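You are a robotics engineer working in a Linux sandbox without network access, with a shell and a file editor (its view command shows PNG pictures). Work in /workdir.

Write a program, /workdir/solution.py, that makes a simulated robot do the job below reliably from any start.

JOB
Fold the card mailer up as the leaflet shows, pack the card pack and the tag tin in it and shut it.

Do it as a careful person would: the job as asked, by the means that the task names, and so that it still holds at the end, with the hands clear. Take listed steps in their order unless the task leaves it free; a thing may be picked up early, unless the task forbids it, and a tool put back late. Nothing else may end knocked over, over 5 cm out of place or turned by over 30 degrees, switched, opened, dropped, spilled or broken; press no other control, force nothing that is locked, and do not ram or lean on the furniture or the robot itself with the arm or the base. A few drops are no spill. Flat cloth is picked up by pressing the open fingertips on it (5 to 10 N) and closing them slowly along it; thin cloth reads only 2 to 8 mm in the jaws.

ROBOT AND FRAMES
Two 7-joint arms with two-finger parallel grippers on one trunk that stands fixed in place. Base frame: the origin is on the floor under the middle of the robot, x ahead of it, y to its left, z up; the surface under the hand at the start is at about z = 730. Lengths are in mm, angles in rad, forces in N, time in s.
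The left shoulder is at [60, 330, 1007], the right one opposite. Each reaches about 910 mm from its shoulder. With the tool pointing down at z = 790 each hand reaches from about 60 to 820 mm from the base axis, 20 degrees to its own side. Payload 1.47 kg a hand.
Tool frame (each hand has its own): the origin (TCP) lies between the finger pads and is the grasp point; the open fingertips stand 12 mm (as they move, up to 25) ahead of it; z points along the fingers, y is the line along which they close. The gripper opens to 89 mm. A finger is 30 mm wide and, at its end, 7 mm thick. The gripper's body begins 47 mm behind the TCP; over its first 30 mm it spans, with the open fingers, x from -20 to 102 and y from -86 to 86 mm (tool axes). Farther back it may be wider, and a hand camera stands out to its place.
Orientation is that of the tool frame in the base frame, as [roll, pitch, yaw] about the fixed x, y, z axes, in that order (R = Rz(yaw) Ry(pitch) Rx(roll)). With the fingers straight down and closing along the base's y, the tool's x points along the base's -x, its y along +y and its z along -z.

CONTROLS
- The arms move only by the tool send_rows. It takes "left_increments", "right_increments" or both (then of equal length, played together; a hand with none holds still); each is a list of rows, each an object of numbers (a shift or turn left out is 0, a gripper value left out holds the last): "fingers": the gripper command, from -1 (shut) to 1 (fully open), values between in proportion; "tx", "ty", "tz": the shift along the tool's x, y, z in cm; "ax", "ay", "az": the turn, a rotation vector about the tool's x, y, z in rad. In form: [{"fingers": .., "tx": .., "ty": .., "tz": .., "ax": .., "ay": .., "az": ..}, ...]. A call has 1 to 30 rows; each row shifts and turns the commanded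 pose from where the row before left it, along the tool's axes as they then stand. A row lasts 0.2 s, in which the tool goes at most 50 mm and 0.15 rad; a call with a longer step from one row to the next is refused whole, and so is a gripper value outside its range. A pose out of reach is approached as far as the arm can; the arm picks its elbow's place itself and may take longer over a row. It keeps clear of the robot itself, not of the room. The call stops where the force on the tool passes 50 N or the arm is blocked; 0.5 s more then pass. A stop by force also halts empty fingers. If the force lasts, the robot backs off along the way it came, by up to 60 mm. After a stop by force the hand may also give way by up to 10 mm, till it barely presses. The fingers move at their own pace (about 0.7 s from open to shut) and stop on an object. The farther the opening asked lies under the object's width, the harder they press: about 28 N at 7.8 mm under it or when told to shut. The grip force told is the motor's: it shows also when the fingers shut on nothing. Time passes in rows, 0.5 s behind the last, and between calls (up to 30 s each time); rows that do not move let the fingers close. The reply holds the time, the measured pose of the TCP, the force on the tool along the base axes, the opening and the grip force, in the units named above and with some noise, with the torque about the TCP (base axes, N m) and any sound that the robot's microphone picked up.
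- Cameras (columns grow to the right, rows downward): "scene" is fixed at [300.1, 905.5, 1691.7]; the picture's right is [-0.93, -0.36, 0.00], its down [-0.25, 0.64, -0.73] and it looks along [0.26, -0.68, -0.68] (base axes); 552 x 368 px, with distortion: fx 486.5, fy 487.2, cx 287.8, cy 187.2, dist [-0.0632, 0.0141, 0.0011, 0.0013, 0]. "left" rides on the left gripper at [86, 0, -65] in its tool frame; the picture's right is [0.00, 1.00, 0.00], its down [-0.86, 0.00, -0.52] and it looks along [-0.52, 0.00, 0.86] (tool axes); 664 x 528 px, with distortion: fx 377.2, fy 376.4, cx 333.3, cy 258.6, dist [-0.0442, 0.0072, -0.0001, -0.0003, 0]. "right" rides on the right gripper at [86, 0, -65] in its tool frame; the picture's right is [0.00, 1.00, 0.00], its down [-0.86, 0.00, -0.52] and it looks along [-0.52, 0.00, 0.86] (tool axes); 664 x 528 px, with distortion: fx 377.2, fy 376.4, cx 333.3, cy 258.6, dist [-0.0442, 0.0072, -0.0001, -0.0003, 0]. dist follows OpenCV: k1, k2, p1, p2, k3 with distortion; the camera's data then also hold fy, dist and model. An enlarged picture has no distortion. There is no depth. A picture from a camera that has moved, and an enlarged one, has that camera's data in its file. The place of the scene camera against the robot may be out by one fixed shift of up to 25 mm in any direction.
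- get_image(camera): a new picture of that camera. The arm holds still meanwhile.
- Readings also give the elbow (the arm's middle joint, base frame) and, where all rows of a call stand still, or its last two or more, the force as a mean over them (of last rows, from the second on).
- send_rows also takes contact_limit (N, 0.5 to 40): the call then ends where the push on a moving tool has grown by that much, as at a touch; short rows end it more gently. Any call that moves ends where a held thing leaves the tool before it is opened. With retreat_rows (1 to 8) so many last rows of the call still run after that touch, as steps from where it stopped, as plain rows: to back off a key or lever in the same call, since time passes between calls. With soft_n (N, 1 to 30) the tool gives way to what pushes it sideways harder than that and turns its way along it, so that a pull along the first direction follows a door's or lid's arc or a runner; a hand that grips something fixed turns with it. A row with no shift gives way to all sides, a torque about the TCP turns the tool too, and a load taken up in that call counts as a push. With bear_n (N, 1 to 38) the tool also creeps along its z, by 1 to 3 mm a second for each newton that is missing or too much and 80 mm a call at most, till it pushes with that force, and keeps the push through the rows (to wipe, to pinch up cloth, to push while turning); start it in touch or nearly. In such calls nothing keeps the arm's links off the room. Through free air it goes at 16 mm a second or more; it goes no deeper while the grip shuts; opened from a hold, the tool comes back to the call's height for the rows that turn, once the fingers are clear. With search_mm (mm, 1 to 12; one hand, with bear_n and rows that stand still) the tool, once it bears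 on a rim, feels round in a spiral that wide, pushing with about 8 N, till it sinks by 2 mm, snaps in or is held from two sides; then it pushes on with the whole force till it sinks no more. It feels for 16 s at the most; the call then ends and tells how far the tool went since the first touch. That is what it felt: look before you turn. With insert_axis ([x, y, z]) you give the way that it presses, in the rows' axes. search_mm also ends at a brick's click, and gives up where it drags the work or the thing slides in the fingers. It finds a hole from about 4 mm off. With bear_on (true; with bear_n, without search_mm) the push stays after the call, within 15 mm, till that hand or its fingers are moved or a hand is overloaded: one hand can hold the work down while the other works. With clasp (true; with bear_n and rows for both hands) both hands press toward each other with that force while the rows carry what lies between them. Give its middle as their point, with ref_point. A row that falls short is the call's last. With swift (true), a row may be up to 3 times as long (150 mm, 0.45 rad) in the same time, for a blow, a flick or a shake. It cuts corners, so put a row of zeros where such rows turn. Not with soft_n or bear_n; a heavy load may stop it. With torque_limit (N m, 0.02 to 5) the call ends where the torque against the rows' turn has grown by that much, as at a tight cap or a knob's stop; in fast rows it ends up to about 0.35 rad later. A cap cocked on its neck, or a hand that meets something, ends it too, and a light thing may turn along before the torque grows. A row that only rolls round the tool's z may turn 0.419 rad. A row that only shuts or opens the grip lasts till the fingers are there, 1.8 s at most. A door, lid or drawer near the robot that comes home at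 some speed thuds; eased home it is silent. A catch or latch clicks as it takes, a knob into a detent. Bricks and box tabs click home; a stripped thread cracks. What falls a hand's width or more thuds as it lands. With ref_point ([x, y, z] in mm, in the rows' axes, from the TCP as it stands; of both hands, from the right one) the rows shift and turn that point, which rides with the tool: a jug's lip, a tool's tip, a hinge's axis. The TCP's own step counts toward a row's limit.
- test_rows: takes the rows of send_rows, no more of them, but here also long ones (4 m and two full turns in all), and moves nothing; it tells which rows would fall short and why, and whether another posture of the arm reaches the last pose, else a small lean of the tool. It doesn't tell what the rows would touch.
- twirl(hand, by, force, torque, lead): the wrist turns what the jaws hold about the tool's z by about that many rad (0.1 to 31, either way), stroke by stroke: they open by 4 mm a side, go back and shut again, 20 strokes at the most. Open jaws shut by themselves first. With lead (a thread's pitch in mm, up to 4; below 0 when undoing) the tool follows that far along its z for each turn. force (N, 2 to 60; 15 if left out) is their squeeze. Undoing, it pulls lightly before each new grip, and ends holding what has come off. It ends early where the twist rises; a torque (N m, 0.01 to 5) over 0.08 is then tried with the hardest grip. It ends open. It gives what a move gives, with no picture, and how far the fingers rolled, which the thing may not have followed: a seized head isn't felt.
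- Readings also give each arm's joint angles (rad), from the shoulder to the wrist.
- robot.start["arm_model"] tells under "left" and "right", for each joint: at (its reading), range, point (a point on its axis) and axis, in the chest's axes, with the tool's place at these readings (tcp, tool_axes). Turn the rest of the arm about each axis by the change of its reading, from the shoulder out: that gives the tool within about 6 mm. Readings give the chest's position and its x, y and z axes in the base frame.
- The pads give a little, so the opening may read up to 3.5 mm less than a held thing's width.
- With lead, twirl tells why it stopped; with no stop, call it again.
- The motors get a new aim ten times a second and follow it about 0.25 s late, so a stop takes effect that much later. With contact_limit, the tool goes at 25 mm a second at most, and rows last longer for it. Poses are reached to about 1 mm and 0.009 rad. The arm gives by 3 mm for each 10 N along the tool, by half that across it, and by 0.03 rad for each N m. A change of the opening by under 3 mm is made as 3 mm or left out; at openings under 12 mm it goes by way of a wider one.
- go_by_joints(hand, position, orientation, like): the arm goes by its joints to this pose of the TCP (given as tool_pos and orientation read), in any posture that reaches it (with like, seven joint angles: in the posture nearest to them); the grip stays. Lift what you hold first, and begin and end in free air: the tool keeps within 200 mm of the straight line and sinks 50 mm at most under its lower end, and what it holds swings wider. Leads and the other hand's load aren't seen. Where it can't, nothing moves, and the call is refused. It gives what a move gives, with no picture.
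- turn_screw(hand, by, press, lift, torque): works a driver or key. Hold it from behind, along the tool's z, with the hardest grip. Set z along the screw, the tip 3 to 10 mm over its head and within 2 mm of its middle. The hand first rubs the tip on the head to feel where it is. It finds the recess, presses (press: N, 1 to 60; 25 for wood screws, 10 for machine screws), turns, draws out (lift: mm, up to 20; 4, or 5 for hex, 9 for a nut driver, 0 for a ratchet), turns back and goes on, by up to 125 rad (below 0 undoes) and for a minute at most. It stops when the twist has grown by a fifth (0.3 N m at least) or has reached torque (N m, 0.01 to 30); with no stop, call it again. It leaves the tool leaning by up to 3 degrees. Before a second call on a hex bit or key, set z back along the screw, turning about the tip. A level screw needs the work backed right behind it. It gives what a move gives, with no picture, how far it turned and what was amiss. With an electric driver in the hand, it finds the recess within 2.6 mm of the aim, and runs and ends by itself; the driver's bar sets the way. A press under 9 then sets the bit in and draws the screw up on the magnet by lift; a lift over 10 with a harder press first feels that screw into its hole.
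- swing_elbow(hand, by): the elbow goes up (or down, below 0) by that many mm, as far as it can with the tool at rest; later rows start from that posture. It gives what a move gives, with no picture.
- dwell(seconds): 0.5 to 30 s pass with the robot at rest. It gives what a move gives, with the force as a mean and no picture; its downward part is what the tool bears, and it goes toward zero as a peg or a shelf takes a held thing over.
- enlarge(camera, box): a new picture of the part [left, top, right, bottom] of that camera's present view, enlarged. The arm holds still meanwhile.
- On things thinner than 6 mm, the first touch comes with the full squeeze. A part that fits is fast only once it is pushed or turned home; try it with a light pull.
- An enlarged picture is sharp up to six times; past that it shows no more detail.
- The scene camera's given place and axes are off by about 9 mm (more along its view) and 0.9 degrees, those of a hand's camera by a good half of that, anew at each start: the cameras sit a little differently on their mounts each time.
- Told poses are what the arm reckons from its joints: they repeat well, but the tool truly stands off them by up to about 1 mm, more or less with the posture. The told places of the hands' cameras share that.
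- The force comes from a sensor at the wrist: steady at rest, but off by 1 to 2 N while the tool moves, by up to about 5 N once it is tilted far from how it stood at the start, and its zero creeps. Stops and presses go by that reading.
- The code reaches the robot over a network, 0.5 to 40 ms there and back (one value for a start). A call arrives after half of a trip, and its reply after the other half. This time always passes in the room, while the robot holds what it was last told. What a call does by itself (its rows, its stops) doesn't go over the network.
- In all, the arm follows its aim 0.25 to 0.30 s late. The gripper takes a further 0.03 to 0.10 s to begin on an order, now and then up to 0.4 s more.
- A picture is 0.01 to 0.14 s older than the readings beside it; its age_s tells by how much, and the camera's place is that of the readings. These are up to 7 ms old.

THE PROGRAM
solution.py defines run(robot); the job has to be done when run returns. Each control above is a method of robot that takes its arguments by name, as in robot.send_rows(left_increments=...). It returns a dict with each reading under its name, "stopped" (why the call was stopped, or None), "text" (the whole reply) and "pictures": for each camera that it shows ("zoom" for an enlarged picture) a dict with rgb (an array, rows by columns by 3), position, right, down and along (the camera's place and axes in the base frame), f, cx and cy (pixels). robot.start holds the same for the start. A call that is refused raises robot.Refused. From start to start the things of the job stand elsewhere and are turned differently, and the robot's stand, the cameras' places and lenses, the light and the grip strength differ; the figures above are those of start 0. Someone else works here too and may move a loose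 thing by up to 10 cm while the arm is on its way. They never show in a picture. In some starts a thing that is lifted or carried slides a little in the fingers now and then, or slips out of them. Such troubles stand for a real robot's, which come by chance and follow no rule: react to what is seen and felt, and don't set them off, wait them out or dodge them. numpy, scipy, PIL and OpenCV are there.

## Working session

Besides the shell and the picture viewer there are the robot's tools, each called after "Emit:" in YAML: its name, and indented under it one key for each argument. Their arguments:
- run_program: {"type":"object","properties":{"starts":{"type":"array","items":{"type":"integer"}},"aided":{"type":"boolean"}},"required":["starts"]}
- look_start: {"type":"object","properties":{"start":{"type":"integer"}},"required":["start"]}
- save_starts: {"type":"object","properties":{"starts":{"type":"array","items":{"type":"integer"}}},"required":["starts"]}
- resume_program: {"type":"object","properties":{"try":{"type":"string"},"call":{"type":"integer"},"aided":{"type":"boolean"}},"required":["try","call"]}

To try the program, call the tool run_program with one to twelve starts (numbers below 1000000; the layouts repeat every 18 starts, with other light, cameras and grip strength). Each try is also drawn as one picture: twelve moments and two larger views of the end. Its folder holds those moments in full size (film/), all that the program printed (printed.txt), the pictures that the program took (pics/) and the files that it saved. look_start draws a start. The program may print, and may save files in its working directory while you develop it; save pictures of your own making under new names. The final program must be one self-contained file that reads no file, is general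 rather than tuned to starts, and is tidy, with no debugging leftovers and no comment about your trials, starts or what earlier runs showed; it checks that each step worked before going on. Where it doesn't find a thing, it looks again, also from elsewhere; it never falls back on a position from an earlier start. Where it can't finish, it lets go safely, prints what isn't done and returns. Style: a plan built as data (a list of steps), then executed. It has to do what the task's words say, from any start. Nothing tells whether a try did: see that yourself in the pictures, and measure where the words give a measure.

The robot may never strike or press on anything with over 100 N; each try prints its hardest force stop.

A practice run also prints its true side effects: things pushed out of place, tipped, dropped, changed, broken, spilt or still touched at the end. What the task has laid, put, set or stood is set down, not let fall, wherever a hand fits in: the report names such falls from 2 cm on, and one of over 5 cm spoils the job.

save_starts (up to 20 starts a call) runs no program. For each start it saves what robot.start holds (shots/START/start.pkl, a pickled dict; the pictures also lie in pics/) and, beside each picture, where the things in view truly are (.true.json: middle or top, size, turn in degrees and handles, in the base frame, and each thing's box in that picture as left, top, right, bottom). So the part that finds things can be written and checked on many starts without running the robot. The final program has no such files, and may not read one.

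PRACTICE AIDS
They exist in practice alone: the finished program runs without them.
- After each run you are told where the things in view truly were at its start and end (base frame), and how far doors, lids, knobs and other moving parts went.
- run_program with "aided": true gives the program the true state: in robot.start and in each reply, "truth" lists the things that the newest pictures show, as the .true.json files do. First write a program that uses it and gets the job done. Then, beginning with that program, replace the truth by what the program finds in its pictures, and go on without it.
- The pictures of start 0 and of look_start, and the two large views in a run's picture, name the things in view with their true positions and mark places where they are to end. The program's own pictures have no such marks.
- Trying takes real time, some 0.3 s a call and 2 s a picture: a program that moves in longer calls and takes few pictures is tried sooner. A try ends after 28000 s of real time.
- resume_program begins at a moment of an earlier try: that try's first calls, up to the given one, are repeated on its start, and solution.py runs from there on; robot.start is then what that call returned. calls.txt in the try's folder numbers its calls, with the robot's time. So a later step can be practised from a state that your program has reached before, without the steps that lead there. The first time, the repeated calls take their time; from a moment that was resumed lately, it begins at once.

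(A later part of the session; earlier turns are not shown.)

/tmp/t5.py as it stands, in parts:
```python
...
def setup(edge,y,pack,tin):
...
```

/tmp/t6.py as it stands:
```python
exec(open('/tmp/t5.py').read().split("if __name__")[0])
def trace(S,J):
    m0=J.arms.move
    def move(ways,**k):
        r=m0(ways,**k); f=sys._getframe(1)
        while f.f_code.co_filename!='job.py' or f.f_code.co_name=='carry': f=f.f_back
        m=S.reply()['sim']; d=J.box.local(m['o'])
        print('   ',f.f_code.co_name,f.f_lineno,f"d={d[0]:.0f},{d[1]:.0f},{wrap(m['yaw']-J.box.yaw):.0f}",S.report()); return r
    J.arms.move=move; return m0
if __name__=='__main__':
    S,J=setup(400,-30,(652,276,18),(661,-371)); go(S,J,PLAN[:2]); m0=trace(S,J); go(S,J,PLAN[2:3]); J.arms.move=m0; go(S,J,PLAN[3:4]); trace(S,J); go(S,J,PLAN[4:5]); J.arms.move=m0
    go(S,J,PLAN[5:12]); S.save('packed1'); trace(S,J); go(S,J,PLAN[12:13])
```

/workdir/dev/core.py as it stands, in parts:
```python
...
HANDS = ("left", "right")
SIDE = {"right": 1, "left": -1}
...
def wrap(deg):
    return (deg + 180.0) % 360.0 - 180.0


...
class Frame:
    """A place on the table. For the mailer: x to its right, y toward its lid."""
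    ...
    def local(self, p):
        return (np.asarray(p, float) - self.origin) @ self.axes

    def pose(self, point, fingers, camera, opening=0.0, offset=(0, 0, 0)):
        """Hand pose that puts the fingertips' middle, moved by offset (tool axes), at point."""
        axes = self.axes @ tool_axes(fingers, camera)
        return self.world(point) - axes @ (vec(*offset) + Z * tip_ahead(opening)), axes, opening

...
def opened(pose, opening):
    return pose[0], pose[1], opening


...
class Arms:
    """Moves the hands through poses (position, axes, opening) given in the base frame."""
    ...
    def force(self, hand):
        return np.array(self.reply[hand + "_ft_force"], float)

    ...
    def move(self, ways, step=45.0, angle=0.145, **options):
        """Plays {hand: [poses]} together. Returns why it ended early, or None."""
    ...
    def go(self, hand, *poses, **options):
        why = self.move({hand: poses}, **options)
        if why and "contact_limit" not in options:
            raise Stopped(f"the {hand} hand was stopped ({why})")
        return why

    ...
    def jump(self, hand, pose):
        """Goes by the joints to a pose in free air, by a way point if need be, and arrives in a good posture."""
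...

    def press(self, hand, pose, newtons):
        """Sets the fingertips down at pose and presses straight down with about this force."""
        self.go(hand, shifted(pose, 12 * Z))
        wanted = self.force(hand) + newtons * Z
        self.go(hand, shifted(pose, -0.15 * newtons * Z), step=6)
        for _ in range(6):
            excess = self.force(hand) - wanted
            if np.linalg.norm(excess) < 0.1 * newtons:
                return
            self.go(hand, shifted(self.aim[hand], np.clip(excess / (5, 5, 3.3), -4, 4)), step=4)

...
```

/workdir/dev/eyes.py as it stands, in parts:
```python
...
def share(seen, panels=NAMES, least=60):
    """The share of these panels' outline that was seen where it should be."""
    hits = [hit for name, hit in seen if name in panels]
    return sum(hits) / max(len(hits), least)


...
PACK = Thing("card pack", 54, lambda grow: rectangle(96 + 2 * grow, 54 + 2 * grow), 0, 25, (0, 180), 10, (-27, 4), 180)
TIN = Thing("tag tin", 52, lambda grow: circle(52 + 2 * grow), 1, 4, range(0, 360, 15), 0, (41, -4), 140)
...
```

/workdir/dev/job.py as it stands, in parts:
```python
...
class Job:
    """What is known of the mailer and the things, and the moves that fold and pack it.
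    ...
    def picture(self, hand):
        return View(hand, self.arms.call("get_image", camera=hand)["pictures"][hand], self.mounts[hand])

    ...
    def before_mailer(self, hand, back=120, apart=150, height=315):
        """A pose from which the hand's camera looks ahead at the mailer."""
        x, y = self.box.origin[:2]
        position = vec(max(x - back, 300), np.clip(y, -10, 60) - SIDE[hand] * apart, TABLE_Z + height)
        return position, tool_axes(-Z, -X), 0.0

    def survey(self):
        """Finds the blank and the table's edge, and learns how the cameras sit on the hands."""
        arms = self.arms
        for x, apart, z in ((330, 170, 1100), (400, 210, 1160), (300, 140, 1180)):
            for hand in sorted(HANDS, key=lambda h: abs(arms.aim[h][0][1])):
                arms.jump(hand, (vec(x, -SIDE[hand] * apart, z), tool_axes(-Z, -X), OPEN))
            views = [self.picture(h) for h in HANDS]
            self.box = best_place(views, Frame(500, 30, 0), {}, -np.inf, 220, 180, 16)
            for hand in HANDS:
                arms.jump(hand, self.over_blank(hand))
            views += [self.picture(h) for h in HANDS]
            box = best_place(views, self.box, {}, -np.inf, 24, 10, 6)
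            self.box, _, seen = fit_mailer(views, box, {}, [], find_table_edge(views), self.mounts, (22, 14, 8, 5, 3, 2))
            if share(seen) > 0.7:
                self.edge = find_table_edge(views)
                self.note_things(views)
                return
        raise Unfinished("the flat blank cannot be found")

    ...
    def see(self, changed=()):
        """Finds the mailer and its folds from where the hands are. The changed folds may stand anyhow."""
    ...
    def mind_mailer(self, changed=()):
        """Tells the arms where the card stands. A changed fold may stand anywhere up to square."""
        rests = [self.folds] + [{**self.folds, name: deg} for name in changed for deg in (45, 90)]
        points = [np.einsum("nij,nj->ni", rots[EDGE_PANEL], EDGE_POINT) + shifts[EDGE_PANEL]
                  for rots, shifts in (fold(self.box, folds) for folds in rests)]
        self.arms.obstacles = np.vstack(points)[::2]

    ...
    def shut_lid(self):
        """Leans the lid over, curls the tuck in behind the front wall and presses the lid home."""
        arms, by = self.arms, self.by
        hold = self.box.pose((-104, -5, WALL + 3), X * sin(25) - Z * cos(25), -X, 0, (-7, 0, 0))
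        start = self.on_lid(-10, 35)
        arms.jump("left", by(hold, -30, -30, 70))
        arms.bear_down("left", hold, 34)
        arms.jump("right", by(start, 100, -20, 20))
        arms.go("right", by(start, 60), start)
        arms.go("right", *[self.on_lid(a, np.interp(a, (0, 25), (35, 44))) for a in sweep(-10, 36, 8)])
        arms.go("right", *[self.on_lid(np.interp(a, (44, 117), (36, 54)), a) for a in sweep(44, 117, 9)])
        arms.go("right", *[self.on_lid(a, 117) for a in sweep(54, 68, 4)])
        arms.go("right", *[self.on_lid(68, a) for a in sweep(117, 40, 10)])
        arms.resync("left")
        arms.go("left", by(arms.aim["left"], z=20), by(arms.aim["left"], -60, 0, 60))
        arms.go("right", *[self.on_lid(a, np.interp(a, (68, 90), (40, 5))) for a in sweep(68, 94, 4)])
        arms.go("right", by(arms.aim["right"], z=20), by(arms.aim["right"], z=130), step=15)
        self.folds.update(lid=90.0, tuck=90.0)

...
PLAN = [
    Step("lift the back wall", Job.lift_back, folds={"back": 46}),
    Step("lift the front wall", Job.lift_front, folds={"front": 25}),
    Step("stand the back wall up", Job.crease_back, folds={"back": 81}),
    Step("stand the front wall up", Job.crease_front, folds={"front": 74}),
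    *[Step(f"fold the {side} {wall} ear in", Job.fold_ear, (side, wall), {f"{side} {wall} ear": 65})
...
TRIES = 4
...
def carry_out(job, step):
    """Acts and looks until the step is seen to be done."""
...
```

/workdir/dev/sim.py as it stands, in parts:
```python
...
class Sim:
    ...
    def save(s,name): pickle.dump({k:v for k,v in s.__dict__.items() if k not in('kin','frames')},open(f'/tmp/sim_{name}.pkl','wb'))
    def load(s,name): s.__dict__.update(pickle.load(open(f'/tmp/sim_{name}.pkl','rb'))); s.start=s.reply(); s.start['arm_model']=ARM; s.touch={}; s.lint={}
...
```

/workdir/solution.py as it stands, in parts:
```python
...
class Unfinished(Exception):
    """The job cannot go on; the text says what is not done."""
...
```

```bash
cd /workdir; python3 - <<'E'
s=open('dev/job.py').read()
s=s.replace('''            for hand in HANDS:
                self.arms.jump(hand, self.before_mailer(hand, *viewpoint))
''','''            for hand in HANDS:
                self.arms.retire(hand, self.before_mailer(hand, *viewpoint))
''')
open('dev/job.py','w').write(s)
s=open('dev/core.py').read()
s=s.replace('''    def press(self, hand''','''    def retire(self, hand, pose):
        """Goes to a high pose from lower down: straight there while the fingers turn downward, then by the joints."""
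        position, axes, opening = self.aim[hand]
        if position[2] < pose[0][2] - 30:
            downward = Rotation.align_vectors([-Z], [axes[:, 2]])[0].as_matrix() @ axes
            self.move({hand: [(pose[0] - SIDE[hand] * 50 * Y, downward, opening)]})
        if np.linalg.norm(self.aim[hand][0] - pose[0]) > 25 or not np.allclose(self.aim[hand][1], pose[1], atol=0.1):
            self.jump(hand, pose)

    def press(self, hand''')
open('dev/core.py','w').write(s)
E
cat > /tmp/t7.py <<'E'
exec(open('/tmp/t6.py').read().split("if __name__==")[0].split("\n",1)[0]); exec("def trace"+open('/tmp/t6.py').read().split("def trace")[1].split("if __name__")[0])
cases={'a':(250,120,(486,425,-139),(549,-181)),'b':(400,-30,(652,276,18),(661,-371))}
c=sys.argv[1]; S,J=setup(*cases[c])
if sys.argv[2]=='0': go(S,J,PLAN[:13]); S.save('packed'+c)
else:
    S.load('packed'+c); J.arms=Arms(S) if S.start.update({'chest position':[0,0,1007]}) is None else 0; J.gl=[]; J.see()
m0=trace(S,J); go(S,J,PLAN[13:14]); J.arms.move=m0; go(S,J,PLAN[14:16]); S.save('wings'+c); trace(S,J); go(S,J,PLAN[16:])
E
(timeout 570 dev/r /tmp/t7.py a 0 > /tmp/a.txt 2>&1 & timeout 570 dev/r /tmp/t7.py b 0 > /tmp/b.txt 2>&1; wait); cat /tmp/a.txt /tmp/b.txt | sed -E 's/ [lr]\.J[47]=[3-7]//g; s/ *!!$//' | grep -vE '^ +[a-z_]+ [0-9]+ d=-?0,-?0,-?0 *$' | cut -c1-260
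```

```text
  lift the back wall {'back': 58} [330. 120.] -90   !! l.jump=-7 l.J4=1 r.J4=2
  lift the front wall {'front': 35} [425.  94.] -90
       r1:21(133,38) r2:38(133,38)
  stand the back wall up {'back': 88} [424.  94.] -90   !! r.J4=8
  stand the front wall up {'front': 85} [434.  94.] -88
       l1:27(130,41) l2:41(130,41)
  fold the right back ear in {' back ear': 95} [433.  94.] -88   !! r.jump=-63 r.J5=-1
       l2:43(130,43) r1:-7(202,130) r2:29(202,130) r2:38(202,130) r2:14(202,130) r2:34(202,130) r2:57(202,130)
  fold the right front ear i {'front ear': 94} [433.  94.] -88
  fold the left back ear in {' back ear': 95} [432.  94.] -88   !! l.jump=-7 l.J4=2 l.J5=5
  fold the left front ear in {'front ear': 94} [433.  94.] -88   !! l.jump=-9 l.J4=1 l.J1=5
  bring the back wall uprigh {'back': 88} [432.  94.] -88   !! l.J4=2
       r1:18(184,50) r2:50(184,50)
  raise the right side and r {'ght outer': 89} [432.  94.] -88   !! r.jump=-62 r.J5=-0
       r1:6(180,130) r2:33(180,130) r2:52(180,130)
  raise the left side and ro {'eft outer': 89} [432.  94.] -88   !! l.J4=2
  pack the card pack {} [432.  94.] -88   !! l.J7=0
  pack the tag tin {} [432.  94.] -88
    hold_front 334 d=-0,-0,0 L_pad>front:51
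    hold_front 337 d=-0,0,-0 L_pad>front:51
    fold_tuck 504 d=-0,0,-0 L_pad>front:51
    fold_tuck 505 d=-0,0,-0 L_pad>front:51 !! r.J7=8
    fold_tuck 506 d=0,-0,-0 L_pad>front:51 R_pad>tuck:15 R_plate>tuck:7
    fold_tuck 507 d=2,2,-1 L_pad>front:84 R_plate>tuck:194 R_pad>tuck:186 L_plate>linner:24
    let_go 340 d=2,2,-1 L_pad>front:73 R_pad>tuck:51 L_plate>linner:21
    let_go 341 d=2,2,-1 L_pad>front:72 L_plate>linner:20
    let_go 340 d=4,13,-3 L_pad>front:71 L_plate>linner:20
    let_go 341 d=-11,14,-4 L_pad>front:12 L_plate>linner:13 L_bar>linner:1
    look 107 d=-11,14,-4
    look 107 d=-11,14,-4
    look 107 d=-11,14,-4
    look 107 d=-11,14,-4 
  fold the tuck flap {'tuck': 50} [446. 105.] -91
  fold the right wing {'ight wing': 92} [446. 106.] -91
       l1:16(130,16) r1:19(186,37) r2:37(186,37)
  fold the left wing {'left wing': 92} [446. 105.] -91
       r1:12(130,12) l1:-2(133,37) l2:37(133,37)
    shut_lid 549 d=0,0,-0 L_pad>linner:0
    shut_lid 549 d=0,0,-0 L_pad>linner:8 L_plate>linner:5
    shut_lid 549 d=0,0,-0 L_plate>linner:12 L_pad>linner:7
    shut_lid 549 d=0,0,-0 L_plate>linner:19 L_pad>linner:7
    shut_lid 549 d=1,0,0 L_plate>linner:29 L_pad>linner:4
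    shut_lid 549 d=4,1,0 L_plate>linner:27 L_pad>linner:3
    shut_lid 549 d=4,1,0 L_pad>linner:4
    shut_lid 549 d=4,1,0 L_pad>linner:4
    shut_lid 549 d=4,1,0 L_pad>linner:3
    shut_lid 550 d=4,1,0 L_pad>linner:3
    shut_lid 551 d=4,1,0 L_pad>linner:3
    shut_lid 552 d=5,-3,-2 L_pad>linner:3 R_pad>lid:4 R_pad>tuck:1
    shut_lid 553 d=-5,22,7 R_pad>lid:3 R_pad>tuck:7 L_pad>linner:5
    shut_lid 554 d=-6,26,8 R_pad>lid:2 R_pad>tuck:5 L_pad>linner:4 !! r.J4=8
    shut_lid 555 d=-5,25,8 R_pad>lid:2 R_pad>tuck:4 L_pad>linner:4 !! r.J4=8
    shut_lid 557 d=-5,25,8 R_pad>lid:2 L_pad>linner:3
    shut_lid 558 d=-5,24,8 R_pad>lid:21
    shut_lid 559 d=-4,10,7 R_pad>lid:21 R_pad>tuck:0
    look 107 d=-4,10,7
    look 107 d=-4,10,7
    look 107 d=-4,10,7 
  shut the lid {'lid': 45} [456. 108.] -84
       l1:21(130,34) l2:34(130,34) r1:29(162,43) r2:43(162,43) l1:-7(49,-5)
   not done
  lift the back wall {'back': 58} [480. -30.] -90
       r1:7(40,72) r2:20(40,72) r2:40(40,72)
  lift the front wall {'front': 35} [476. -24.] -90   !! r.J4=2
       r1:25(123,38) r2:38(123,38)
  stand the back wall up {'back': 88} [474. -24.] -90
  stand the front wall up {'front': 85} [484. -25.] -88
       l2:41(130,41)
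  fold the right back ear in {' back ear': 95} [483. -25.] -88   !! r.J5=5 r.J6=2
       l2:43(130,43) r2:50(195,50) r1:10(186,130) r2:57(186,130)
  fold the right front ear i {'front ear': 94} [483. -24.] -88
  fold the left back ear in {' back ear': 95} [483. -25.] -88   !! l.jump=-62 l.J5=-1
  fold the left front ear in {'front ear': 94} [483. -25.] -88
  bring the back wall uprigh {'back': 88} [483. -25.] -88
       r1:13(150,50) r2:50(150,50)
  raise the right side and r {'ght outer': 89} [483. -24.] -88   !! r.jump=-7
  raise the left side and ro {'eft outer': 89} [483. -25.] -88   !! l.jump=-63 l.J1=-1
       l1:-18(192,173) l2:-10(192,173) l2:-10(192,173) l2:10(192,173) l2:5(192,173) l2:28(192,173) l2:39(192,173) l2:35(192,173) l2:27(192,173)
  pack the card pack {} [483. -25.] -88   !! l.J7=2
  pack the tag tin {} [483. -25.] -88
    hold_front 334 d=-0,-0,0 L_pad>front:51
    hold_front 337 d=-0,0,-0 L_pad>front:51 !! l.J4=8
    fold_tuck 504 d=-0,0,-0 L_pad>front:51
    fold_tuck 505 d=-0,0,-0 L_pad>front:51
    fold_tuck 506 d=0,-1,-0 L_pad>front:52 R_pad>tuck:140 R_plate>tuck:142
    fold_tuck 507 d=0,3,-0 L_pad>front:100 R_plate>tuck:1142 R_pad>tuck:1100 L_plate>linner:33 L_bar>linner:3
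    draw_back 575 d=3,0,-2 L_pad>front:93 R_pad>tuck:232 R_plate>tuck:220 L_plate>linner:28 L_bar>linner:3
    draw_back 575 d=-10,6,-3 L_pad>front:71 L_plate>linner:19 L_bar>linner:4
    look 107 d=-10,6,-3  !! l.J4=8
    look 107 d=-10,6,-3 
    look 107 d=-10,6,-3
    look 107 d=-10,6,-3 
  fold the tuck flap {'tuck': 46} [488. -15.] -91 the right hand was stopped (stopped: force over 50 N in row 16 )
       r2:55(150,55)
  fold the right wing {'ight wing': 92} [488. -14.] -91
       l1:16(130,16) r1:5(161,37) r2:37(161,37)
  fold the left wing {'left wing': 92} [488. -15.] -91
       r1:12(130,12) l1:5(150,37) l2:37(150,37)
    shut_lid 549 d=0,0,-0 L_pad>linner:0
    shut_lid 549 d=0,0,-0 L_pad>linner:8 L_plate>linner:5
    shut_lid 549 d=0,0,-0 L_plate>linner:12 L_pad>linner:7
    shut_lid 549 d=0,0,-0 L_plate>linner:19 L_pad>linner:7
    shut_lid 549 d=1,0,0 L_plate>linner:29 L_pad>linner:5
    shut_lid 549 d=4,1,0 L_plate>linner:26 L_pad>linner:3
    shut_lid 549 d=4,1,0 L_pad>linner:4
    shut_lid 549 d=4,1,0 L_pad>linner:4
    shut_lid 549 d=4,1,0 L_pad>linner:4
    shut_lid 550 d=4,1,0 L_pad>linner:4
    shut_lid 551 d=4,1,0 L_pad>linner:4
    shut_lid 552 d=4,-2,-1 L_pad>linner:3 R_pad>lid:4 R_pad>tuck:2
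    shut_lid 553 d=-2,19,7 R_pad>lid:4 R_pad>tuck:7 L_pad>linner:4 !! r.jump=-55 r.J4=8 r.J7=1
    shut_lid 554 d=-6,31,11 R_pad>lid:1 R_pad>tuck:6 L_pad>linner:4 !! r.jump=-62 r.J7=1 r.J5=-1
    shut_lid 555 d=-6,30,10 R_pad>tuck:3 L_pad>linner:4 R_pad>lid:2 !! r.jump=-61 r.J5=-1 r.J7=0
    shut_lid 557 d=-5,30,10 R_pad>lid:2 L_pad>linner:3 L_plate>linner:1
    shut_lid 558 d=-6,29,10 R_pad>lid:20 !! r.J4=8
    shut_lid 559 d=-7,11,16 R_pad>lid:20 R_pad>tuck:1
    look 107 d=-7,11,16  !! l.J4=8
    look 107 d=-7,11,16  !! r.J4=8
    look 107 d=-7,11,16 
  shut the lid {'lid': 45} [499.  -8.] -75
       l1:25(130,34) l2:34(130,34) r1:12(144,43) r2:43(144,43) l1:28(94,29)
   not done
```

```bash
cd /workdir; for r in 029 030 031; do cat runs/${r}_start3/printed.txt; echo; done; grep -n "bear_n" runs/031_start3/calls.txt | cut -c1-300; sed -n 1,4p runs/031_start3/calls.txt | cut -c1-300; ls runs/031_start3/pics | head
```

```text
0 0 d=0,0,0 lfe=90 liw=96 llw=90 low=90 lwt=83 rfe=90 riw=98 rlw=89 row=90 rwt=81 tf=51  
8 held d=0,0,0 bw=90 fw=90 l-6,-9,28 
10 at lid d=0,0,0  l-5,-8,28 
11 lid 40 d=1,-0,0 l=38 tf=52 l-5,-8,27 r1,3,1 
STOP stopped in row 10 (right hand): the held thing left the tool; the commanded pose is now the measured one
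13 tuck 118 d=3,8,3 l=58 tf=102 l-3,-3,28 r2,-4,3 
14 lid 68 d=3,8,3 l=71 l-3,-3,28 r2,-3,2 
15 tuck free d=3,8,3 l=75 l-3,-3,28 
17 lid 94 d=3,8,3 l=91 tf=88 r1,1,9 
18 shut d=3,8,3   
19 rest d=3,8,3   
25 end d=3,8,3   

0 0 d=0,0,0 lfe=90 liw=96 llw=90 low=90 lwt=83 rfe=90 riw=98 rlw=89 row=90 rwt=81 tf=51  
10 held d=0,0,0 bw=90 fw=90 l-5,-1,28  lw70.5
STOP stopped (left hand): the held thing left the tool; the commanded pose is now the measured one
UNFINISHED the right hand was stopped (stopped (left hand): the held thing left the tool; the commanded pose is now the measured one)
11 x d=8,-1,0  r2,2,-3 

0 0 d=0,0,0 lfe=90 liw=96 llw=90 low=90 lwt=83 rfe=90 riw=98 rlw=89 row=90 rwt=81 tf=51  
10 held d=0,0,0 bw=90 fw=90 l-1,-2,33 
12 at lid d=0,0,0  l-2,-2,31 
13 lid 36 d=0,0,0 l=34 l-4,-1,31 r1,3,1 
14 tuck d=0,0,0 l=42 tf=67 l-4,-1,32 
15 tuck d=0,0,0 l=49 tf=90 l-4,-1,31 r-0,-2,4 
STOP stopped in row 4 (right hand): the held thing left the tool; the commanded pose is now the measured one
17 tuck d=0,0,0 l=55 tf=117 l-4,-0,31 r0,-3,3 rJ7!
18 lid 68 d=1,-0,0 l=67 tf=119 l-4,-0,31 r1,-2,3 
19 tuck free d=1,-0,0 tf=104 l-4,-0,31 r2,1,2 
21 lid 94 d=2,-3,1 l=91 tf=89 r0,1,9 
22 shut d=2,-3,1   
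23 rest d=2,-3,1   
29 end d=2,-3,1   

1 1.4 s go_by_joints
2 3.0 s go_by_joints
3 3.0 s get_image
4 3.0 s get_image
306_right.json
306_right.png
336_left.json
336_left.png
337_right.json
337_right.png
```

```bash
cd /workdir; python3 - <<'E'
s=open('dev/job.py').read()
s=s.replace("-X, 0, (-7, 0, 0))","-X, 0, (-5, 0, 0))")
open('dev/job.py','w').write(s)
E
cat > dev/real.py <<'E'


import sys as _sys, pickle as _pickle
_T, _n, _last, _job, _looks = {}, [0], {}, [], []
_log = open('log.txt', 'w', buffering=1)
_TN = {'front': 'front wall', 'back': 'back wall', 'tuck': 'tuck flap', 'lid': 'lid'}
for _s in HANDS:
    _TN.update({f'{_s} outer': f'{_s} outer wall', f'{_s} inner': f'{_s} inner wall', f'{_s} top': f'{_s} wall top', f'{_s} wing': f'{_s} lid wing',
                f'{_s} front ear': f'{_s} front ear', f'{_s} back ear': f'{_s} back ear'})
def _ab(n): return ''.join(w[0] for w in n.split())
def _upd(r): _T.update({t['name'].replace('card mailer ', ''): t for t in r.get('truth', [])})
def _true(n): return _T.get(_TN[n], {}).get('now', np.nan)
def _off(J):
    if 'card mailer' not in _T or J.box is None: return ''
    m = _T['card mailer']; d = J.box.local(m['centre'])
    return f"d={d[0]:.0f},{d[1]:.0f},{wrap(m['yaw'] - J.box.yaw):.0f}" + (f" t{m['tilt']}" if m['tilt'] else '')
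_call0 = Arms.call
def _call(self, c, **a):
    f = _sys._getframe(1); J = _job[0]
    while f.f_back and not (isinstance(f.f_locals.get('self'), Job) and f.f_code.co_name not in ('carry', 'picture', 'rise')): f = f.f_back
    try: r = _call0(self, c, **a)
    except Stopped as x: print(_n[0], f.f_code.co_name, f.f_lineno, x, file=_log); raise
    _n[0] += 1; _upd(r); q = self.reply
    ch = {_ab(_TN[n]): _true(n) for n in _TN if abs(_true(n) - _last.get(_ab(_TN[n]), 0)) > 1.5}; _last.update(ch)
    ax = J.box.axes if J.box else np.eye(3)
    fo = ' '.join(h[0] + ','.join(f'{v:.0f}' for v in ax.T @ self.force(h)) for h in HANDS if np.linalg.norm(self.force(h)) > 2.5)
    lim = ' '.join(f'{h[0]}J{i + 1}!' for h in HANDS for i, (v, g) in enumerate(zip(q[h + '_joint angles'], self.model[h].range)) if min(v - g[0], g[1] - v) < 0.15)
    gr = ' '.join(f"{h[0]}w{q[h + '_opening']:.1f}" for h in HANDS if q[h + '_gripper_force'] > 8 and q[h + '_opening'] > 1)
    th = ''
    for n in ('card pack', 'tag tin'):
        if n in _T:
            p = np.array(_T[n]['centre'], float)
            if np.linalg.norm(p - _last.get(n, p * 0)) > 1.5: th += f" {n[-3:]}={np.round(p).astype(int).tolist()}t{_T[n].get('tilt')}".replace(', ', ','); _last[n] = p
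    snd = ''.join(' ' + w for w in ('click', 'thud') if w in r['text'])
    who = a.get('hand', a.get('camera', ''))[:1] or ''.join(h[0] for h in HANDS if h + '_increments' in a)
    print(_n[0], f'{f.f_code.co_name}:{f.f_lineno}', c[0] + who, _off(J), *[f'{k}={v:.0f}' for k, v in ch.items()], fo, lim, gr + th + snd, (r['stopped'] or '')[:70], 'SHORT' * ('out of reach' in r['text']), file=_log)
    return r
Arms.call = _call
_init0 = Job.__init__
def _init(self, robot): _init0(self, robot); _job.append(self); _upd(robot.start)
Job.__init__ = _init
_locate0 = locate
def locate(views, box, folds, loose, changed, edge):
    b, f, seen = _locate0(views, box, folds, loose, changed, edge); J = _job[0]
    _looks.append(dict(n=_n[0], cams=[{k: v for k, v in w.picture.items() if k != 'rgb'} for w in views], box=(*box.origin[:2], box.yaw), folds=dict(folds), loose=loose, changed=changed, edge=edge,
                       mounts=dict(J.mounts), T=dict(_T), got=((*b.origin[:2], b.yaw), f), places={t.name: (*p.origin[:2], p.yaw) for t, p in J.places.items()}))
    _pickle.dump(_looks, open('looks.pkl', 'wb'))
    k = J.box; J.box = b; off = _off(J); J.box = k
    names = list(changed) + [n for n in loose if n not in changed and abs(f[n] - _true(n)) > 5]
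    line = f"{_n[0]} {b.origin[0]:.0f},{b.origin[1]:.0f},{b.yaw:.0f} {off.replace('d=0,0,0', '').replace('-0', '0').replace('d=0,0,0', '')} s{share(seen):.2f} " + ' '.join(f'{_ab(_TN[n])}={f[n]:.0f}' + (f'/{_true(n):.0f}' if _T else '') for n in names)
    print('LOOK', line, file=_log); print(' ', line)
    return b, f, seen
def resume(robot, run, n):
    J = Job(robot); L = [l for l in RESUME if l['n'] == n][0]; _n[0] = n
    J.mounts = {h: np.array(m) for h, m in L['mounts'].items()}; J.edge = L['edge']; J.box = Frame(*L['got'][0]); J.folds = dict(L['got'][1])
    J.places = {t: Frame(*L['places'][t.name]) for t in (PACK, TIN) if t.name in L['places']}; J.mind_mailer()
    J.arms.aim = {h: opened(J.arms.aim[h], 0.0) for h in HANDS}
    return J
E
cat > dev/mk <<'E'
#!/bin/bash
# mk            : full program with logging;  mk final : without;  mk RUN N K : resume after look N of RUN at plan step K
cd /workdir/dev
if [ "$1" = final ]; then cat core.py eyes.py job.py > ../solution.py
else cat core.py eyes.py job.py real.py > ../solution.py
if [ -n "$1" ]; then python3 - "$@" >> ../solution.py <<'P'
import pickle,sys,numpy as np
run,n,k=sys.argv[1],int(sys.argv[2]),sys.argv[3]
L=[l for l in pickle.load(open(f'/workdir/runs/{run}/looks.pkl','rb')) if l['n']==n][0]
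fl=lambda t:tuple(map(float,t))
print('RESUME =',[dict(n=n,mounts={h:fl(m) for h,m in L['mounts'].items()},edge=float(L['edge']),got=(fl(L['got'][0]),{a:float(b) for a,b in L['got'][1].items()}),places={a:fl(b) for a,b in L['places'].items()})])
print(f'''def run(robot):
    job = resume(robot, None, {n})
    try:
        for step in PLAN[{k if ':' in k else k+':'}]: carry_out(job, step)
    except Unfinished as x: print('UNFINISHED', step.text, x)''')
P
fi; fi; python3 -m py_compile ../solution.py
E
dev/mk
```

```text
(no output)
```

Emit:
run_program:
  starts: [7,12]
  aided: true

```text
start 7: the program ran to its end; ended at 369 s after 219 calls; force stops 0; side effects: none; picture: runs/032_start7/film.png
truly, at the start (base frame, mm): card mailer middle [446.0, 111.0, 731.0], turned -119.0 degrees; card pack middle [486.0, 425.0, 739.0], turned -139.0 degrees; card mailer inside top [449.0, 109.0, 733.0], turned -119.0 degrees; tag tin middle [549.0, -181.0, 739.0], turned -90.0 degrees; card mailer right back ear middle [466.0, -44.0, 731.0], turned to 0.0 degrees (shut 90.0, open 0.0); card mailer right inner wall middle [349.0, -68.0, 731.0], turned to 0.0 degrees (shut 90.0, open 0.0); card mailer right lid wing middle [554.0, -79.0, 731.0], turned to 0.0 degrees (shut 90.0, open 0.0); card mailer right wall top middle [365.0, -38.0, 731.0], turned to 0.0 degrees (shut 90.0, open 0.0); card mailer right outer wall middle [382.0, -7.0, 731.0], turned to 0.0 degrees (shut 90.0, open 0.0); card mailer back wall middle [528.0, 67.0, 731.0], turned to -0.0 degrees (shut 90.0, open 0.0); card mailer lid middle [608.0, 23.0, 731.0], turned to -0.0 degrees (shut 90.0, open 0.0); card mailer left inner wall middle [543.0, 291.0, 731.0], turned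 to 0.0 degrees (shut 90.0, open 0.0); card mailer right front ear middle [305.0, 43.0, 731.0], turned to -0.0 degrees (shut 90.0, open 0.0); card mailer left wall top middle [527.0, 261.0, 731.0], turned to 0.0 degrees (shut 90.0, open 0.0); leaf pane middle [496.0, 608.0, 739.0], turned 0.0 degrees; card mailer left front ear middle [426.0, 267.0, 731.0], turned to -0.0 degrees (shut 90.0, open 0.0)
truly, at the end (base frame, mm): card mailer middle [422.0, 98.0, 731.0], turned -90.0 degrees; card pack middle [486.0, 425.0, 739.0], turned -139.0 degrees; card mailer inside top [426.0, 98.0, 733.0], turned -90.0 degrees; tag tin middle [549.0, -181.0, 739.0], turned -90.0 degrees; card mailer left front ear middle [335.0, 225.0, 749.0], turned to 0.9 degrees (shut 90.0, open 0.0); card mailer right front ear middle [336.0, -29.0, 749.0], turned to 0.0 degrees (shut 90.0, open 0.0); card mailer front wall middle [335.0, 98.0, 749.0], turned to 34.9 degrees (shut 90.0, open 0.0); card mailer right inner wall middle [423.0, -106.0, 732.0], turned to 0.0 degrees (shut 90.0, open 0.0); card mailer right wall top middle [423.0, -71.0, 732.0], turned to -0.0 degrees (shut 90.0, open 0.0); card mailer left outer wall middle [421.0, 233.0, 732.0], turned to 0.0 degrees (shut 90.0, open 0.0); card mailer right outer wall middle [423.0, -37.0, 732.0], turned to 0.0 degrees (shut 90.0, open 0.0); card mailer left wall top middle [421.0, 268.0, 732.0], turned to -0.1 degrees (shut 90.0, open 0.0); card mailer left inner wall middle [421.0, 303.0, 732.0], turned to 0.1 degrees (shut 90.0, open 0.0); card mailer left lid wing middle [574.0, 215.0, 816.0], turned to 0.0 degrees (shut 90.0, open 0.0); card mailer left back ear middle [505.0, 226.0, 752.0], turned to 0.1 degrees (shut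 90.0, open 0.0); card mailer right lid wing middle [572.0, -16.0, 819.0], turned to 9.8 degrees (shut 90.0, open 0.0)
truly, parts that move: card mailer right back ear turns from 90 (shut) to 0 (open) degrees: 0 at the start, 0 to 0 on the way, 0 at the end; card mailer right inner wall turns from 90 (shut) to 0 (open) degrees: 0 at the start, 0 to 0.2 on the way, 0 at the end; card mailer right lid wing turns from 90 (shut) to 0 (open) degrees: 0 at the start, 0 to 10.8 on the way, 9.8 at the end; card mailer right wall top turns from 90 (shut) to 0 (open) degrees: 0 at the start, -0.1 to 0.3 on the way, -0 at the end; card mailer right outer wall turns from 90 (shut) to 0 (open) degrees: 0 at the start, 0 to 0.1 on the way, 0 at the end; card mailer back wall turns from 90 (shut) to 0 (open) degrees: -0 at the start, -0.6 to 71.7 on the way, 43.6 at the end; card mailer lid turns from 90 (shut) to 0 (open) degrees: -0 at the start, -1.1 to 2.9 on the way, -1.1 at the end; card mailer left inner wall turns from 90 (shut) to 0 (open) degrees: 0 at the start, 0 to 0.1 on the way, 0.1 at the end
  16 423,118,-109 d=-1,2,-1 s0.99 
  22 406,122,-102 d=-1,2,-1 s0.99 
  28 398,121,-98 d=-1,2,-1 s1.00 
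  34 394,121,-96 d=-1,2,-1 s0.98 
  40 388,121,-94 d=-1,2,-1 s0.99 
  46 385,121,-92 d=-1,2,-1 s0.98 
  52 383,121,-92 d=-1,2,0 s0.98 
  77 384,123,-91 d=-1,0,-1 s0.82 bw=53/53
  102 427,99,-89 d=0,-1,-1 s0.85 fw=14/33 lfe=9/1
  110 389,122,-90 d=-1,1,0 s0.84 fw=15/32
  116 381,121,-90 d=0,2,-1 s0.87 fw=16/32
  141 427,100,-89 d=0,0,-1 s0.83 fw=15/33 lfe=8/1
  149 387,123,-90 d=0,2,0 s0.87 fw=16/33 lfe=6/1
  155 381,120,-90 d=-1,1,-1 s0.83 fw=16/33
  180 427,98,-89 d=-1,0,-1 s0.85 fw=16/34 lfe=8/1
  188 388,123,-90 d=0,1,0 s0.87 fw=17/33
  194 382,121,-90 d=0,1,-1 s0.85 fw=18/33
  219 422,98,-89 d=0,0,-1 s0.81 fw=16/35 lfe=8/1
Giving up: it failed 4 times. Not done: lift the front wall; stand the back wall up; stand the front wall up; fold the right back ear in; fold the right front ear in; fold the left back ear in; fold the left front ear in; bring the back wall upright again; raise the right side and roll it over the ears; raise the left side and roll it over the ears; pack the card pack; pack the tag tin; fold the tuck flap; fold the right wing; fold the left wing; shut the lid

start 12: the program ran to its end; ended at 962 s after 543 calls; force stops 4, the hardest at 58 N; side effects: none; picture: runs/032_start12/film.png
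truly, at the start (base frame, mm): card mailer middle [573.0, -30.0, 731.0], turned -81.0 degrees; card pack middle [652.0, 276.0, 739.0], turned 18.0 degrees; card mailer inside top [577.0, -30.0, 733.0], turned -81.0 degrees; tag tin middle [661.0, -371.0, 739.0], turned -88.0 degrees; card mailer right front ear middle [503.0, -170.0, 731.0], turned to -0.0 degrees (shut 90.0, open 0.0); leaf pane middle [593.0, 542.0, 739.0], turned -94.0 degrees; card mailer front wall middle [482.0, -45.0, 731.0], turned to 0.0 degrees (shut 90.0, open 0.0); card mailer right outer wall middle [594.0, -164.0, 731.0], turned to 0.0 degrees (shut 90.0, open 0.0); card mailer right wall top middle [600.0, -198.0, 731.0], turned to 0.0 degrees (shut 90.0, open 0.0); card mailer right inner wall middle [605.0, -232.0, 731.0], turned to 0.0 degrees (shut 90.0, open 0.0); leaf pane middle [596.0, 459.0, 739.0], turned 0.0 degrees; leaf frame middle [709.0, 709.0, 736.0], turned -90.0 degrees; large silicone mat middle [710.0, 710.0, 731.0], turned -90.0 degrees; leaf pane middle [695.0, 525.0, 739.0], turned 38.0 degrees; card mailer right back ear middle [684.0, -142.0, 731.0], turned to 0.0 degrees (shut 90.0, open 0.0); leaf pane middle [701.0, 447.0, 739.0], turned 144.0 degrees
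truly, at the end (base frame, mm): card mailer middle [477.0, -35.0, 731.0], turned -93.0 degrees; card pack middle [652.0, 276.0, 739.0], turned 18.0 degrees; card mailer inside top [481.0, -35.0, 733.0], turned -93.0 degrees; tag tin middle [661.0, -371.0, 739.0], turned -88.0 degrees; card mailer tuck flap middle [589.0, -41.0, 936.0], turned to -0.0 degrees (shut 90.0, open 0.0); card mailer right inner wall middle [469.0, -172.0, 805.0], turned to 45.3 degrees (shut 90.0, open 0.0); card mailer right lid wing middle [557.0, -154.0, 853.0], turned to 13.0 degrees (shut 90.0, open 0.0); card mailer left inner wall middle [485.0, 99.0, 800.0], turned to 61.8 degrees (shut 90.0, open 0.0); card mailer left lid wing middle [575.0, 75.0, 852.0], turned to 0.4 degrees (shut 90.0, open 0.0); card mailer right front ear middle [433.0, -133.0, 765.0], turned to 88.1 degrees (shut 90.0, open 0.0); card mailer lid middle [568.0, -40.0, 851.0], turned to -0.2 degrees (shut 90.0, open 0.0); card mailer right wall top middle [468.0, -187.0, 775.0], turned to 36.6 degrees (shut 90.0, open 0.0); card mailer left front ear middle [445.0, 68.0, 765.0], turned to 88.3 degrees (shut 90.0, open 0.0); card mailer left wall top middle [486.0, 119.0, 774.0], turned to 32.3 degrees (shut 90.0, open 0.0); card mailer front wall middle [412.0, -31.0, 762.0], turned to 82.2 degrees (shut 90.0, open 0.0); card mailer right outer wall middle [470.0, -162.0, 752.0], turned to 39.5 degrees (shut 90.0, open 0.0)
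truly, parts that move: card mailer right front ear turns from 90 (shut) to 0 (open) degrees: -0 at the start, -15.8 to 172 on the way, 88.1 at the end; card mailer front wall turns from 90 (shut) to 0 (open) degrees: 0 at the start, -4.3 to 143.7 on the way, 82.2 at the end; card mailer right outer wall turns from 90 (shut) to 0 (open) degrees: 0 at the start, 0 to 88 on the way, 39.5 at the end; card mailer right wall top turns from 90 (shut) to 0 (open) degrees: 0 at the start, -0.7 to 66.9 on the way, 36.6 at the end; card mailer right inner wall turns from 90 (shut) to 0 (open) degrees: 0 at the start, 0 to 86.7 on the way, 45.3 at the end; card mailer right back ear turns from 90 (shut) to 0 (open) degrees: 0 at the start, -42.3 to 167.9 on the way, 84 at the end; card mailer left front ear turns from 90 (shut) to 0 (open) degrees: -0 at the start, -15.8 to 172 on the way, 88.3 at the end; card mailer left inner wall turns from 90 (shut) to 0 (open) degrees: 0 at the start, 0 to 121.3 on the way, 61.8 at the end
  16 498,16,-87 d=0,2,0 s1.00 
  22 482,25,-89 d=-1,2,0 s0.99 
  49 482,26,-89 d=-1,0,0 s0.82 bw=51/51 rlw=10/16
  74 479,-24,-90 d=0,1,1 s0.85 fw=33/33
  106 475,-25,-91 d=0,1,1 s0.88 bw=85/86
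  137 478,-25,-90 d=0,1,0 s0.93 fw=81/82
  162 478,-25,-90 d=0,1,0 s0.95 rbe=88/86
  185 477,-25,-90 d=0,1,1 s0.91 rfe=84/88 fw=79/70
  208 477,-25,-90 d=0,1,0 s0.91 lbe=86/85 rfe=83/88
  231 477,-25,-90 d=0,1,0 s0.92 lfe=86/88 rfe=81/88
  251 476,-24,-90 d=1,1,0 s0.94 bw=84/85 fw=69/82 rfe=80/88
  310 474,-25,-91 d=2,1,0 s0.61 row=32/38 l=-7/0 llw=-12/0
raise the right side and roll it over the ears: the right hand was stopped (stopped in row 2 (right hand): the force on the tool passed its limit at 50 N (the readings are from after the stop); the commanded pose is now the measured one)
  327 474,-23,-93 d=2,1,0 s0.89 row=26/38 fw=90/82 rfe=80/88 rbe=78/83
  386 471,-26,-94 d=3,0,0 s0.76 row=86/39 l=-15/0 llw=-5/0 rlw=9/15
  422 474,-23,-95 d=5,1,1 s0.66 low=42/50 l=-14/0 llw=-6/0 rlw=7/15
  480 473,-26,-96 d=3,0,1 s0.52 low=12/39 l=-16/-0 llw=-7/0 rlw=-0/13
  486 472,-28,-96 d=1,1,1 s0.63 low=4/39 l=-17/-0 llw=-9/0 rlw=2/13
raise the left side and roll it over the ears: the left hand was stopped (stopped in row 2 (left hand): the force on the tool passed its limit at 50 N (the readings are from after the stop); the commanded pose is now the measured one)
  503 473,-31,-95 d=1,0,1 s0.46 low=12/40 l=-19/-0 llw=-6/0 rlw=-3/13
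  509 473,-34,-94 d=-2,0,0 s0.58 low=4/40 l=-20/-0 llw=-13/0 rlw=6/13
raise the left side and roll it over the ears: the left hand was stopped (stopped in row 20 (left hand): the force on the tool passed its limit at 58 N (the readings are from after the stop); the commanded pose is now the measured one)
  531 477,-33,-94 d=2,0,1 s0.49 low=10/38 l=-21/-0 llw=-8/0 rlw=-1/13
  537 477,-34,-94 d=1,0,1 s0.52 low=4/38 l=-23/-0 llw=-15/0 rlw=4/13
  543 477,-33,-94 d=2,0,1 s0.56 low=12/38 l=-22/-0 llw=-9/0 rlw=6/13
Giving up: it failed 4 times. Not done: raise the left side and roll it over the ears; pack the card pack; pack the tag tin; fold the tuck flap; fold the right wing; fold the left wing; shut the lid
```

```bash
cd /workdir; awk '$1>=228 && $1<=312' runs/032_start12/log.txt | sed -E 's/ +/ /g' | cut -c1-150 | grep -vE '^[0-9]+ [a-z_]+:[0-9]+ g[lr] d=[-0-9,]+ *$'
```

```text
228 look:725 sr d=0,1,-0 
232 hold_front:950 sl d=-0,1,0 
233 hold_front:950 gl d=-0,1,0 lJ4! 
235 hold_front:951 sl d=-0,1,0 
236 hold_front:952 sl d=-0,-1,0 lw3.1 
237 hold_front:955 sl d=-0,0,0 fw=90 lw2.9 
238 right_back:966 gr d=-0,0,0 r3,-0,1 lw2.9 
239 right_back:966 gr d=-0,0,0 r3,0,-0 lw2.9 
240 right_back:967 sr d=-0,0,0 r3,-1,-1 lw2.9 
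241 right_back:968 sr d=-0,0,0 bw=86 r3,-1,0 lw2.9 
242 right_back:969 sr d=-0,0,0 r3,0,-0 lw2.9 
243 let_go:958 sl d=-0,0,0 fw=82 r3,-0,0 
244 let_go:959 sl d=-0,0,0 r3,-0,0 
245 look:725 sl d=-0,0,0 r3,-1,0 lJ5! 
246 look:725 sl d=-0,0,0 r3,-1,0 lJ5! 
247 look:725 gl d=-0,0,0 r3,-1,-0 
248 look:725 sr d=-0,0,0 
252 hold_front:950 sl d=1,1,0 
254 hold_front:951 sl d=1,1,0 bw=84 lJ7! 
255 hold_front:952 sl d=1,1,0 fw=68 lJ7! lw2.9 
256 hold_front:955 sl d=1,1,-1 fw=90 bw=82 lw2.9 
257 fold_side:999 gr d=2,1,-1 lw2.9 
258 fold_side:1000 sr d=2,1,-1 lw2.9 
259 fold_side:1003 sl d=-0,1,0 t9 fw=83 low=4 lw2.9 
260 fold_side:1004 sr d=-0,1,0 t9 lw2.9 
261 fold_side:1005 sl d=1,2,0 fw=90 low=1 row=10 riw=5 rwt=5 l-0,-1,4 r3,-0,-0 lw2.9 
262 fold_side:1006 sr d=1,2,0 row=88 rbe=89 l-0,-0,5 r2,-2,-0 lw2.9 
263 fold_side:1007 sr d=6,-0,-1 bw=84 row=73 riw=84 rwt=32 rbe=94 l6,0,5 r-10,3,20 lw3.1 rw40.1 
264 fold_side:1010 sr d=7,-0,-1 row=70 riw=87 rwt=31 rbe=86 l7,1,3 r-15,1,19 lw3.1 rw32.9 
265 fold_side:1011 sr d=7,-0,-1 l7,0,4 r-15,1,19 lw3.1 rw32.9 
266 fold_side:1014 sr d=7,-2,-1 bw=86 row=68 riw=74 rwt=43 l6,-1,4 r-5,4,15 lw3.1 rw43.9 
267 fold_side:1010 sr d=8,-2,-2 row=66 riw=71 rwt=46 l7,-1,4 r-9,3,12 lw3.1 rw37.7 
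268 fold_side:1011 sr d=8,-3,-2 l7,-1,4 r-9,1,14 lw3.1 rw35.3 
269 fold_side:1014 sr d=7,-3,-2 row=62 riw=60 rwt=57 l5,-2,5 r1,0,11 lw3.1 rw44.9 
270 fold_side:1010 sr d=7,-3,-2 row=56 l6,-2,4 r-2,1,9 lw3.1 rw36.0 
271 fold_side:1011 sr d=7,-3,-2 l5,-2,5 r-1,1,8 lw3.1 rw35.5 
272 fold_side:1014 sr d=5,-2,-2 l2,-2,5 r4,-2,12 lw3.1 
273 fold_side:1010 sr d=4,-2,-1 row=51 rwt=60 rbe=84 l2,-3,6 r1,1,3 lw3.1 
274 fold_side:1011 sr d=4,-2,-1 row=48 l1,-3,7 r2,2,4 lw3.1 rw30.5 
275 fold_side:1014 sr d=4,-2,-1 riw=62 rwt=58 l1,-2,5 r3,-2,12 lw3.1 
276 fold_side:1010 sr d=4,-2,-1 l1,-2,5 r-0,-0,3 lw3.1 
277 fold_side:1011 sr d=3,-2,-1 lw3.1 rw30.5 stopped in row 1 (right hand): the held thing left the tool; the comma 
278 fold_side:1011 sr d=3,-2,-1 r1,-2,6 lw3.1 rw30.5 
279 fold_side:1014 sr d=3,-2,-1 rwt=60 r1,-2,13 lw3.1 
280 fold_side:1010 sr d=3,-2,-1 bw=87 row=46 riw=58 rwt=62 r1,-3,10 lw2.9 
281 fold_side:1011 sr d=3,-2,-1 r3,-2,8 lw2.9 rw30.0 
282 fold_side:1014 sr d=3,-2,-1 riw=61 rwt=60 r3,-4,14 lw2.9 
283 fold_side:1010 sr d=3,-2,-1 riw=63 rwt=58 rbe=91 r-0,-1,5 lw2.9 
284 fold_side:1011 sr d=3,-2,-1 rbe=88 r2,-1,5 lw2.9 rw30.5 
285 fold_side:1014 sr d=3,-2,-1 rbe=84 r3,-1,11 lw2.9 
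286 fold_side:1010 sr d=3,-1,-1 rbe=92 r1,-2,2 lw2.9 
287 fold_side:1011 sr d=3,-1,-1 rbe=86 r2,-1,2 lw2.9 rw30.5 
288 fold_side:1014 sr d=3,-1,-1 rbe=84 r3,-2,12 lw2.9 
289 fold_side:1016 sr d=3,-1,-1 riw=46 rwt=37 lw2.9 
290 fold_side:1017 sr d=3,-1,-1 lw2.9 rw30.5 
291 fold_side:1018 sr d=3,-1,-1 bw=84 lw2.9 rw30.5 
292 fold_side:1018 sr d=3,-1,-1 lw2.9 rw30.5 
293 fold_side:1018 sr d=3,-1,-1 lw2.9 rw30.5 
294 fold_side:1018 sr d=3,-1,-1 row=43 riw=49 rwt=39 lw2.9 rw30.5 
295 fold_side:1018 sr d=3,-1,-1 row=40 riw=52 rwt=41 lw2.9 rw30.5 
296 fold_side:1018 sr d=3,-1,-1 row=38 riw=54 rwt=43 lw2.9 rw30.5 
297 fold_side:1018 sr d=3,-1,-1 row=36 riw=56 rwt=45 lw2.9 rw30.5 
298 fold_side:1018 sr d=3,-1,-1 row=34 riw=59 rwt=47 lw2.9 rw30.5 
299 fold_side:1019 sr d=3,-1,-1 bw=83 riw=46 rwt=37 lw2.9 rw30.5 
300 fold_side:1020 sl d=3,-1,-1 t2 fw=88 lw2.9 rw30.5 
301 let_go:958 sl d=3,-1,-1 fw=82 rw30.5 
302 let_go:959 sl d=3,-1,-1 row=38 rw30.5 
303 look:725 sl d=3,-1,-1 rw30.5 
304 look:725 sl d=3,-1,-1 rw30.5 
305 look:725 gl d=3,-1,-1 rw30.5 
306 look:725 sr d=3,-1,-1 rw30.5 
307 look:725 gr d=3,-1,-1 rw30.5 
308 look:725 gr d=3,-1,-1 rw30.5 
309 see:705 gl d=3,-1,-1 rw30.5 
310 see:705 gr d=3,-1,-1 rw30.5 
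311 hold_front:950 sl d=2,1,0 rw30.5 
312 hold_front:950 gl d=2,1,0 rw30.5 
```

```bash
cd /workdir; cat runs/025_start3/printed.txt runs/026_start3/printed.txt | cut -c1-140 | head -50
```

```text
0 0 d=0,0,0 fw=76 lbe=88 lfe=89 rbe=87 rfe=89 rlw=6  
3 pinched d=-1,-1,0 bw=72 fw=90  
6 pushed d=-0,-2,-1 t2 bw=92 fw=92 l=7 rlw=19  
7 upright d=-1,-1,0 bw=88 fw=90 l=1 rlw=9  
10 tilted d=-2,0,0 t9 bw=85 fw=84 low=4  
12 down d=-1,0,0 fw=90 low=1 riw=4 row=9 rwt=5 l-1,-1,8 
13 up d=-1,1,0 rbe=89 row=86 l-0,-1,7 
14 60 d=-2,2,1 riw=12 row=90 rwt=48 l-2,-0,6 r0,-1,3 
15 75 d=-2,2,1 rwt=66 l-1,-0,6 r1,-1,3 
16 90 d=-2,2,1 riw=11 rwt=82 l-1,-1,7 r0,-0,3 
18 105 d=-2,2,1 riw=16 rwt=90 l-1,0,6 r0,-0,4 
19 120 d=-2,2,0 riw=27 rwt=94 l-1,-1,7 r-0,-0,3 
20 135 d=-2,2,0 riw=39 rwt=98 l-1,-0,6 r-1,-1,3 
22 150 d=-1,2,0 riw=53 l-1,0,6 r-2,1,3 
23 165 d=-1,1,0 riw=63 l-1,-0,7 r-3,4,9 
24 180 d=0,0,0 riw=68 rwt=94 l1,-0,6 r-6,2,11 
0 0 d=0,0,0 bw=86 fw=90 lbe=88 lfe=89 rbe=90 rfe=90 riw=68 rlw=9 row=89 rwt=94 l1,-0,6 r-6,2,11  lw2.7 rw22.5
1 shut d=0,0,0  l1,-1,7 r-6,3,11  lw2.7 rw22.5
4 again d=1,1,0 riw=110 rwt=70 l3,0,5 r1,-0,8  lw2.7 rw9.6
5 open d=0,1,0 riw=100 rwt=79 l2,-0,7  lw2.7
HEARD ' 1.0, 0.0], [-0.0001, 0.0, 1.0]]\nheard: click, click'
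6 up d=-1,1,0  l-0,-0,6  lw2.7
```

```bash
cd /workdir; cat >> dev/real.py <<'E'
def chunk(names, n=2):
    """log the moves made from these methods in pieces of n poses"""
    go0 = Arms.go
    def go(self, hand, *poses, **o):
        if _sys._getframe(1).f_code.co_name in names and len(poses) > 5:
            for i in range(0, len(poses), n): go0(self, hand, *poses[i:i + n], **o)
        else: return go0(self, hand, *poses, **o)
    Arms.go = go
E
cat > dev/lg <<'E'
#!/bin/bash
# lg RUN from to
awk -v a=$2 -v b=$3 '($1>=a && $1<=b) || ($1=="LOOK" && $2>=a && $2<=b)' /workdir/runs/$1*/log.txt | sed -E 's/ +/ /g; s/-0([, ])/0\1/g; s/ d=0,0,0//; s/ [lr]w(2\.[5-9]|3\.[0-3])//' | cut -c1-150 | grep -vE '^[0-9]+ [a-z_]+:[0-9]+ [gs][lr]+( d=-?[01],-?[01],-?[01])? *$'
E
chmod +x dev/lg; dev/mk 032_start12 251 9:10; cat >> solution.py <<'E'
chunk(['fold_side'],1); TRIES=1
_g=Arms.grip
def _grip(self,h,o):
    if h=='right' and o==0 and _n[0]>270: raise Unfinished('stop')
    _g(self,h,o)
Arms.grip=_grip
E
```

```text
(no output)
```

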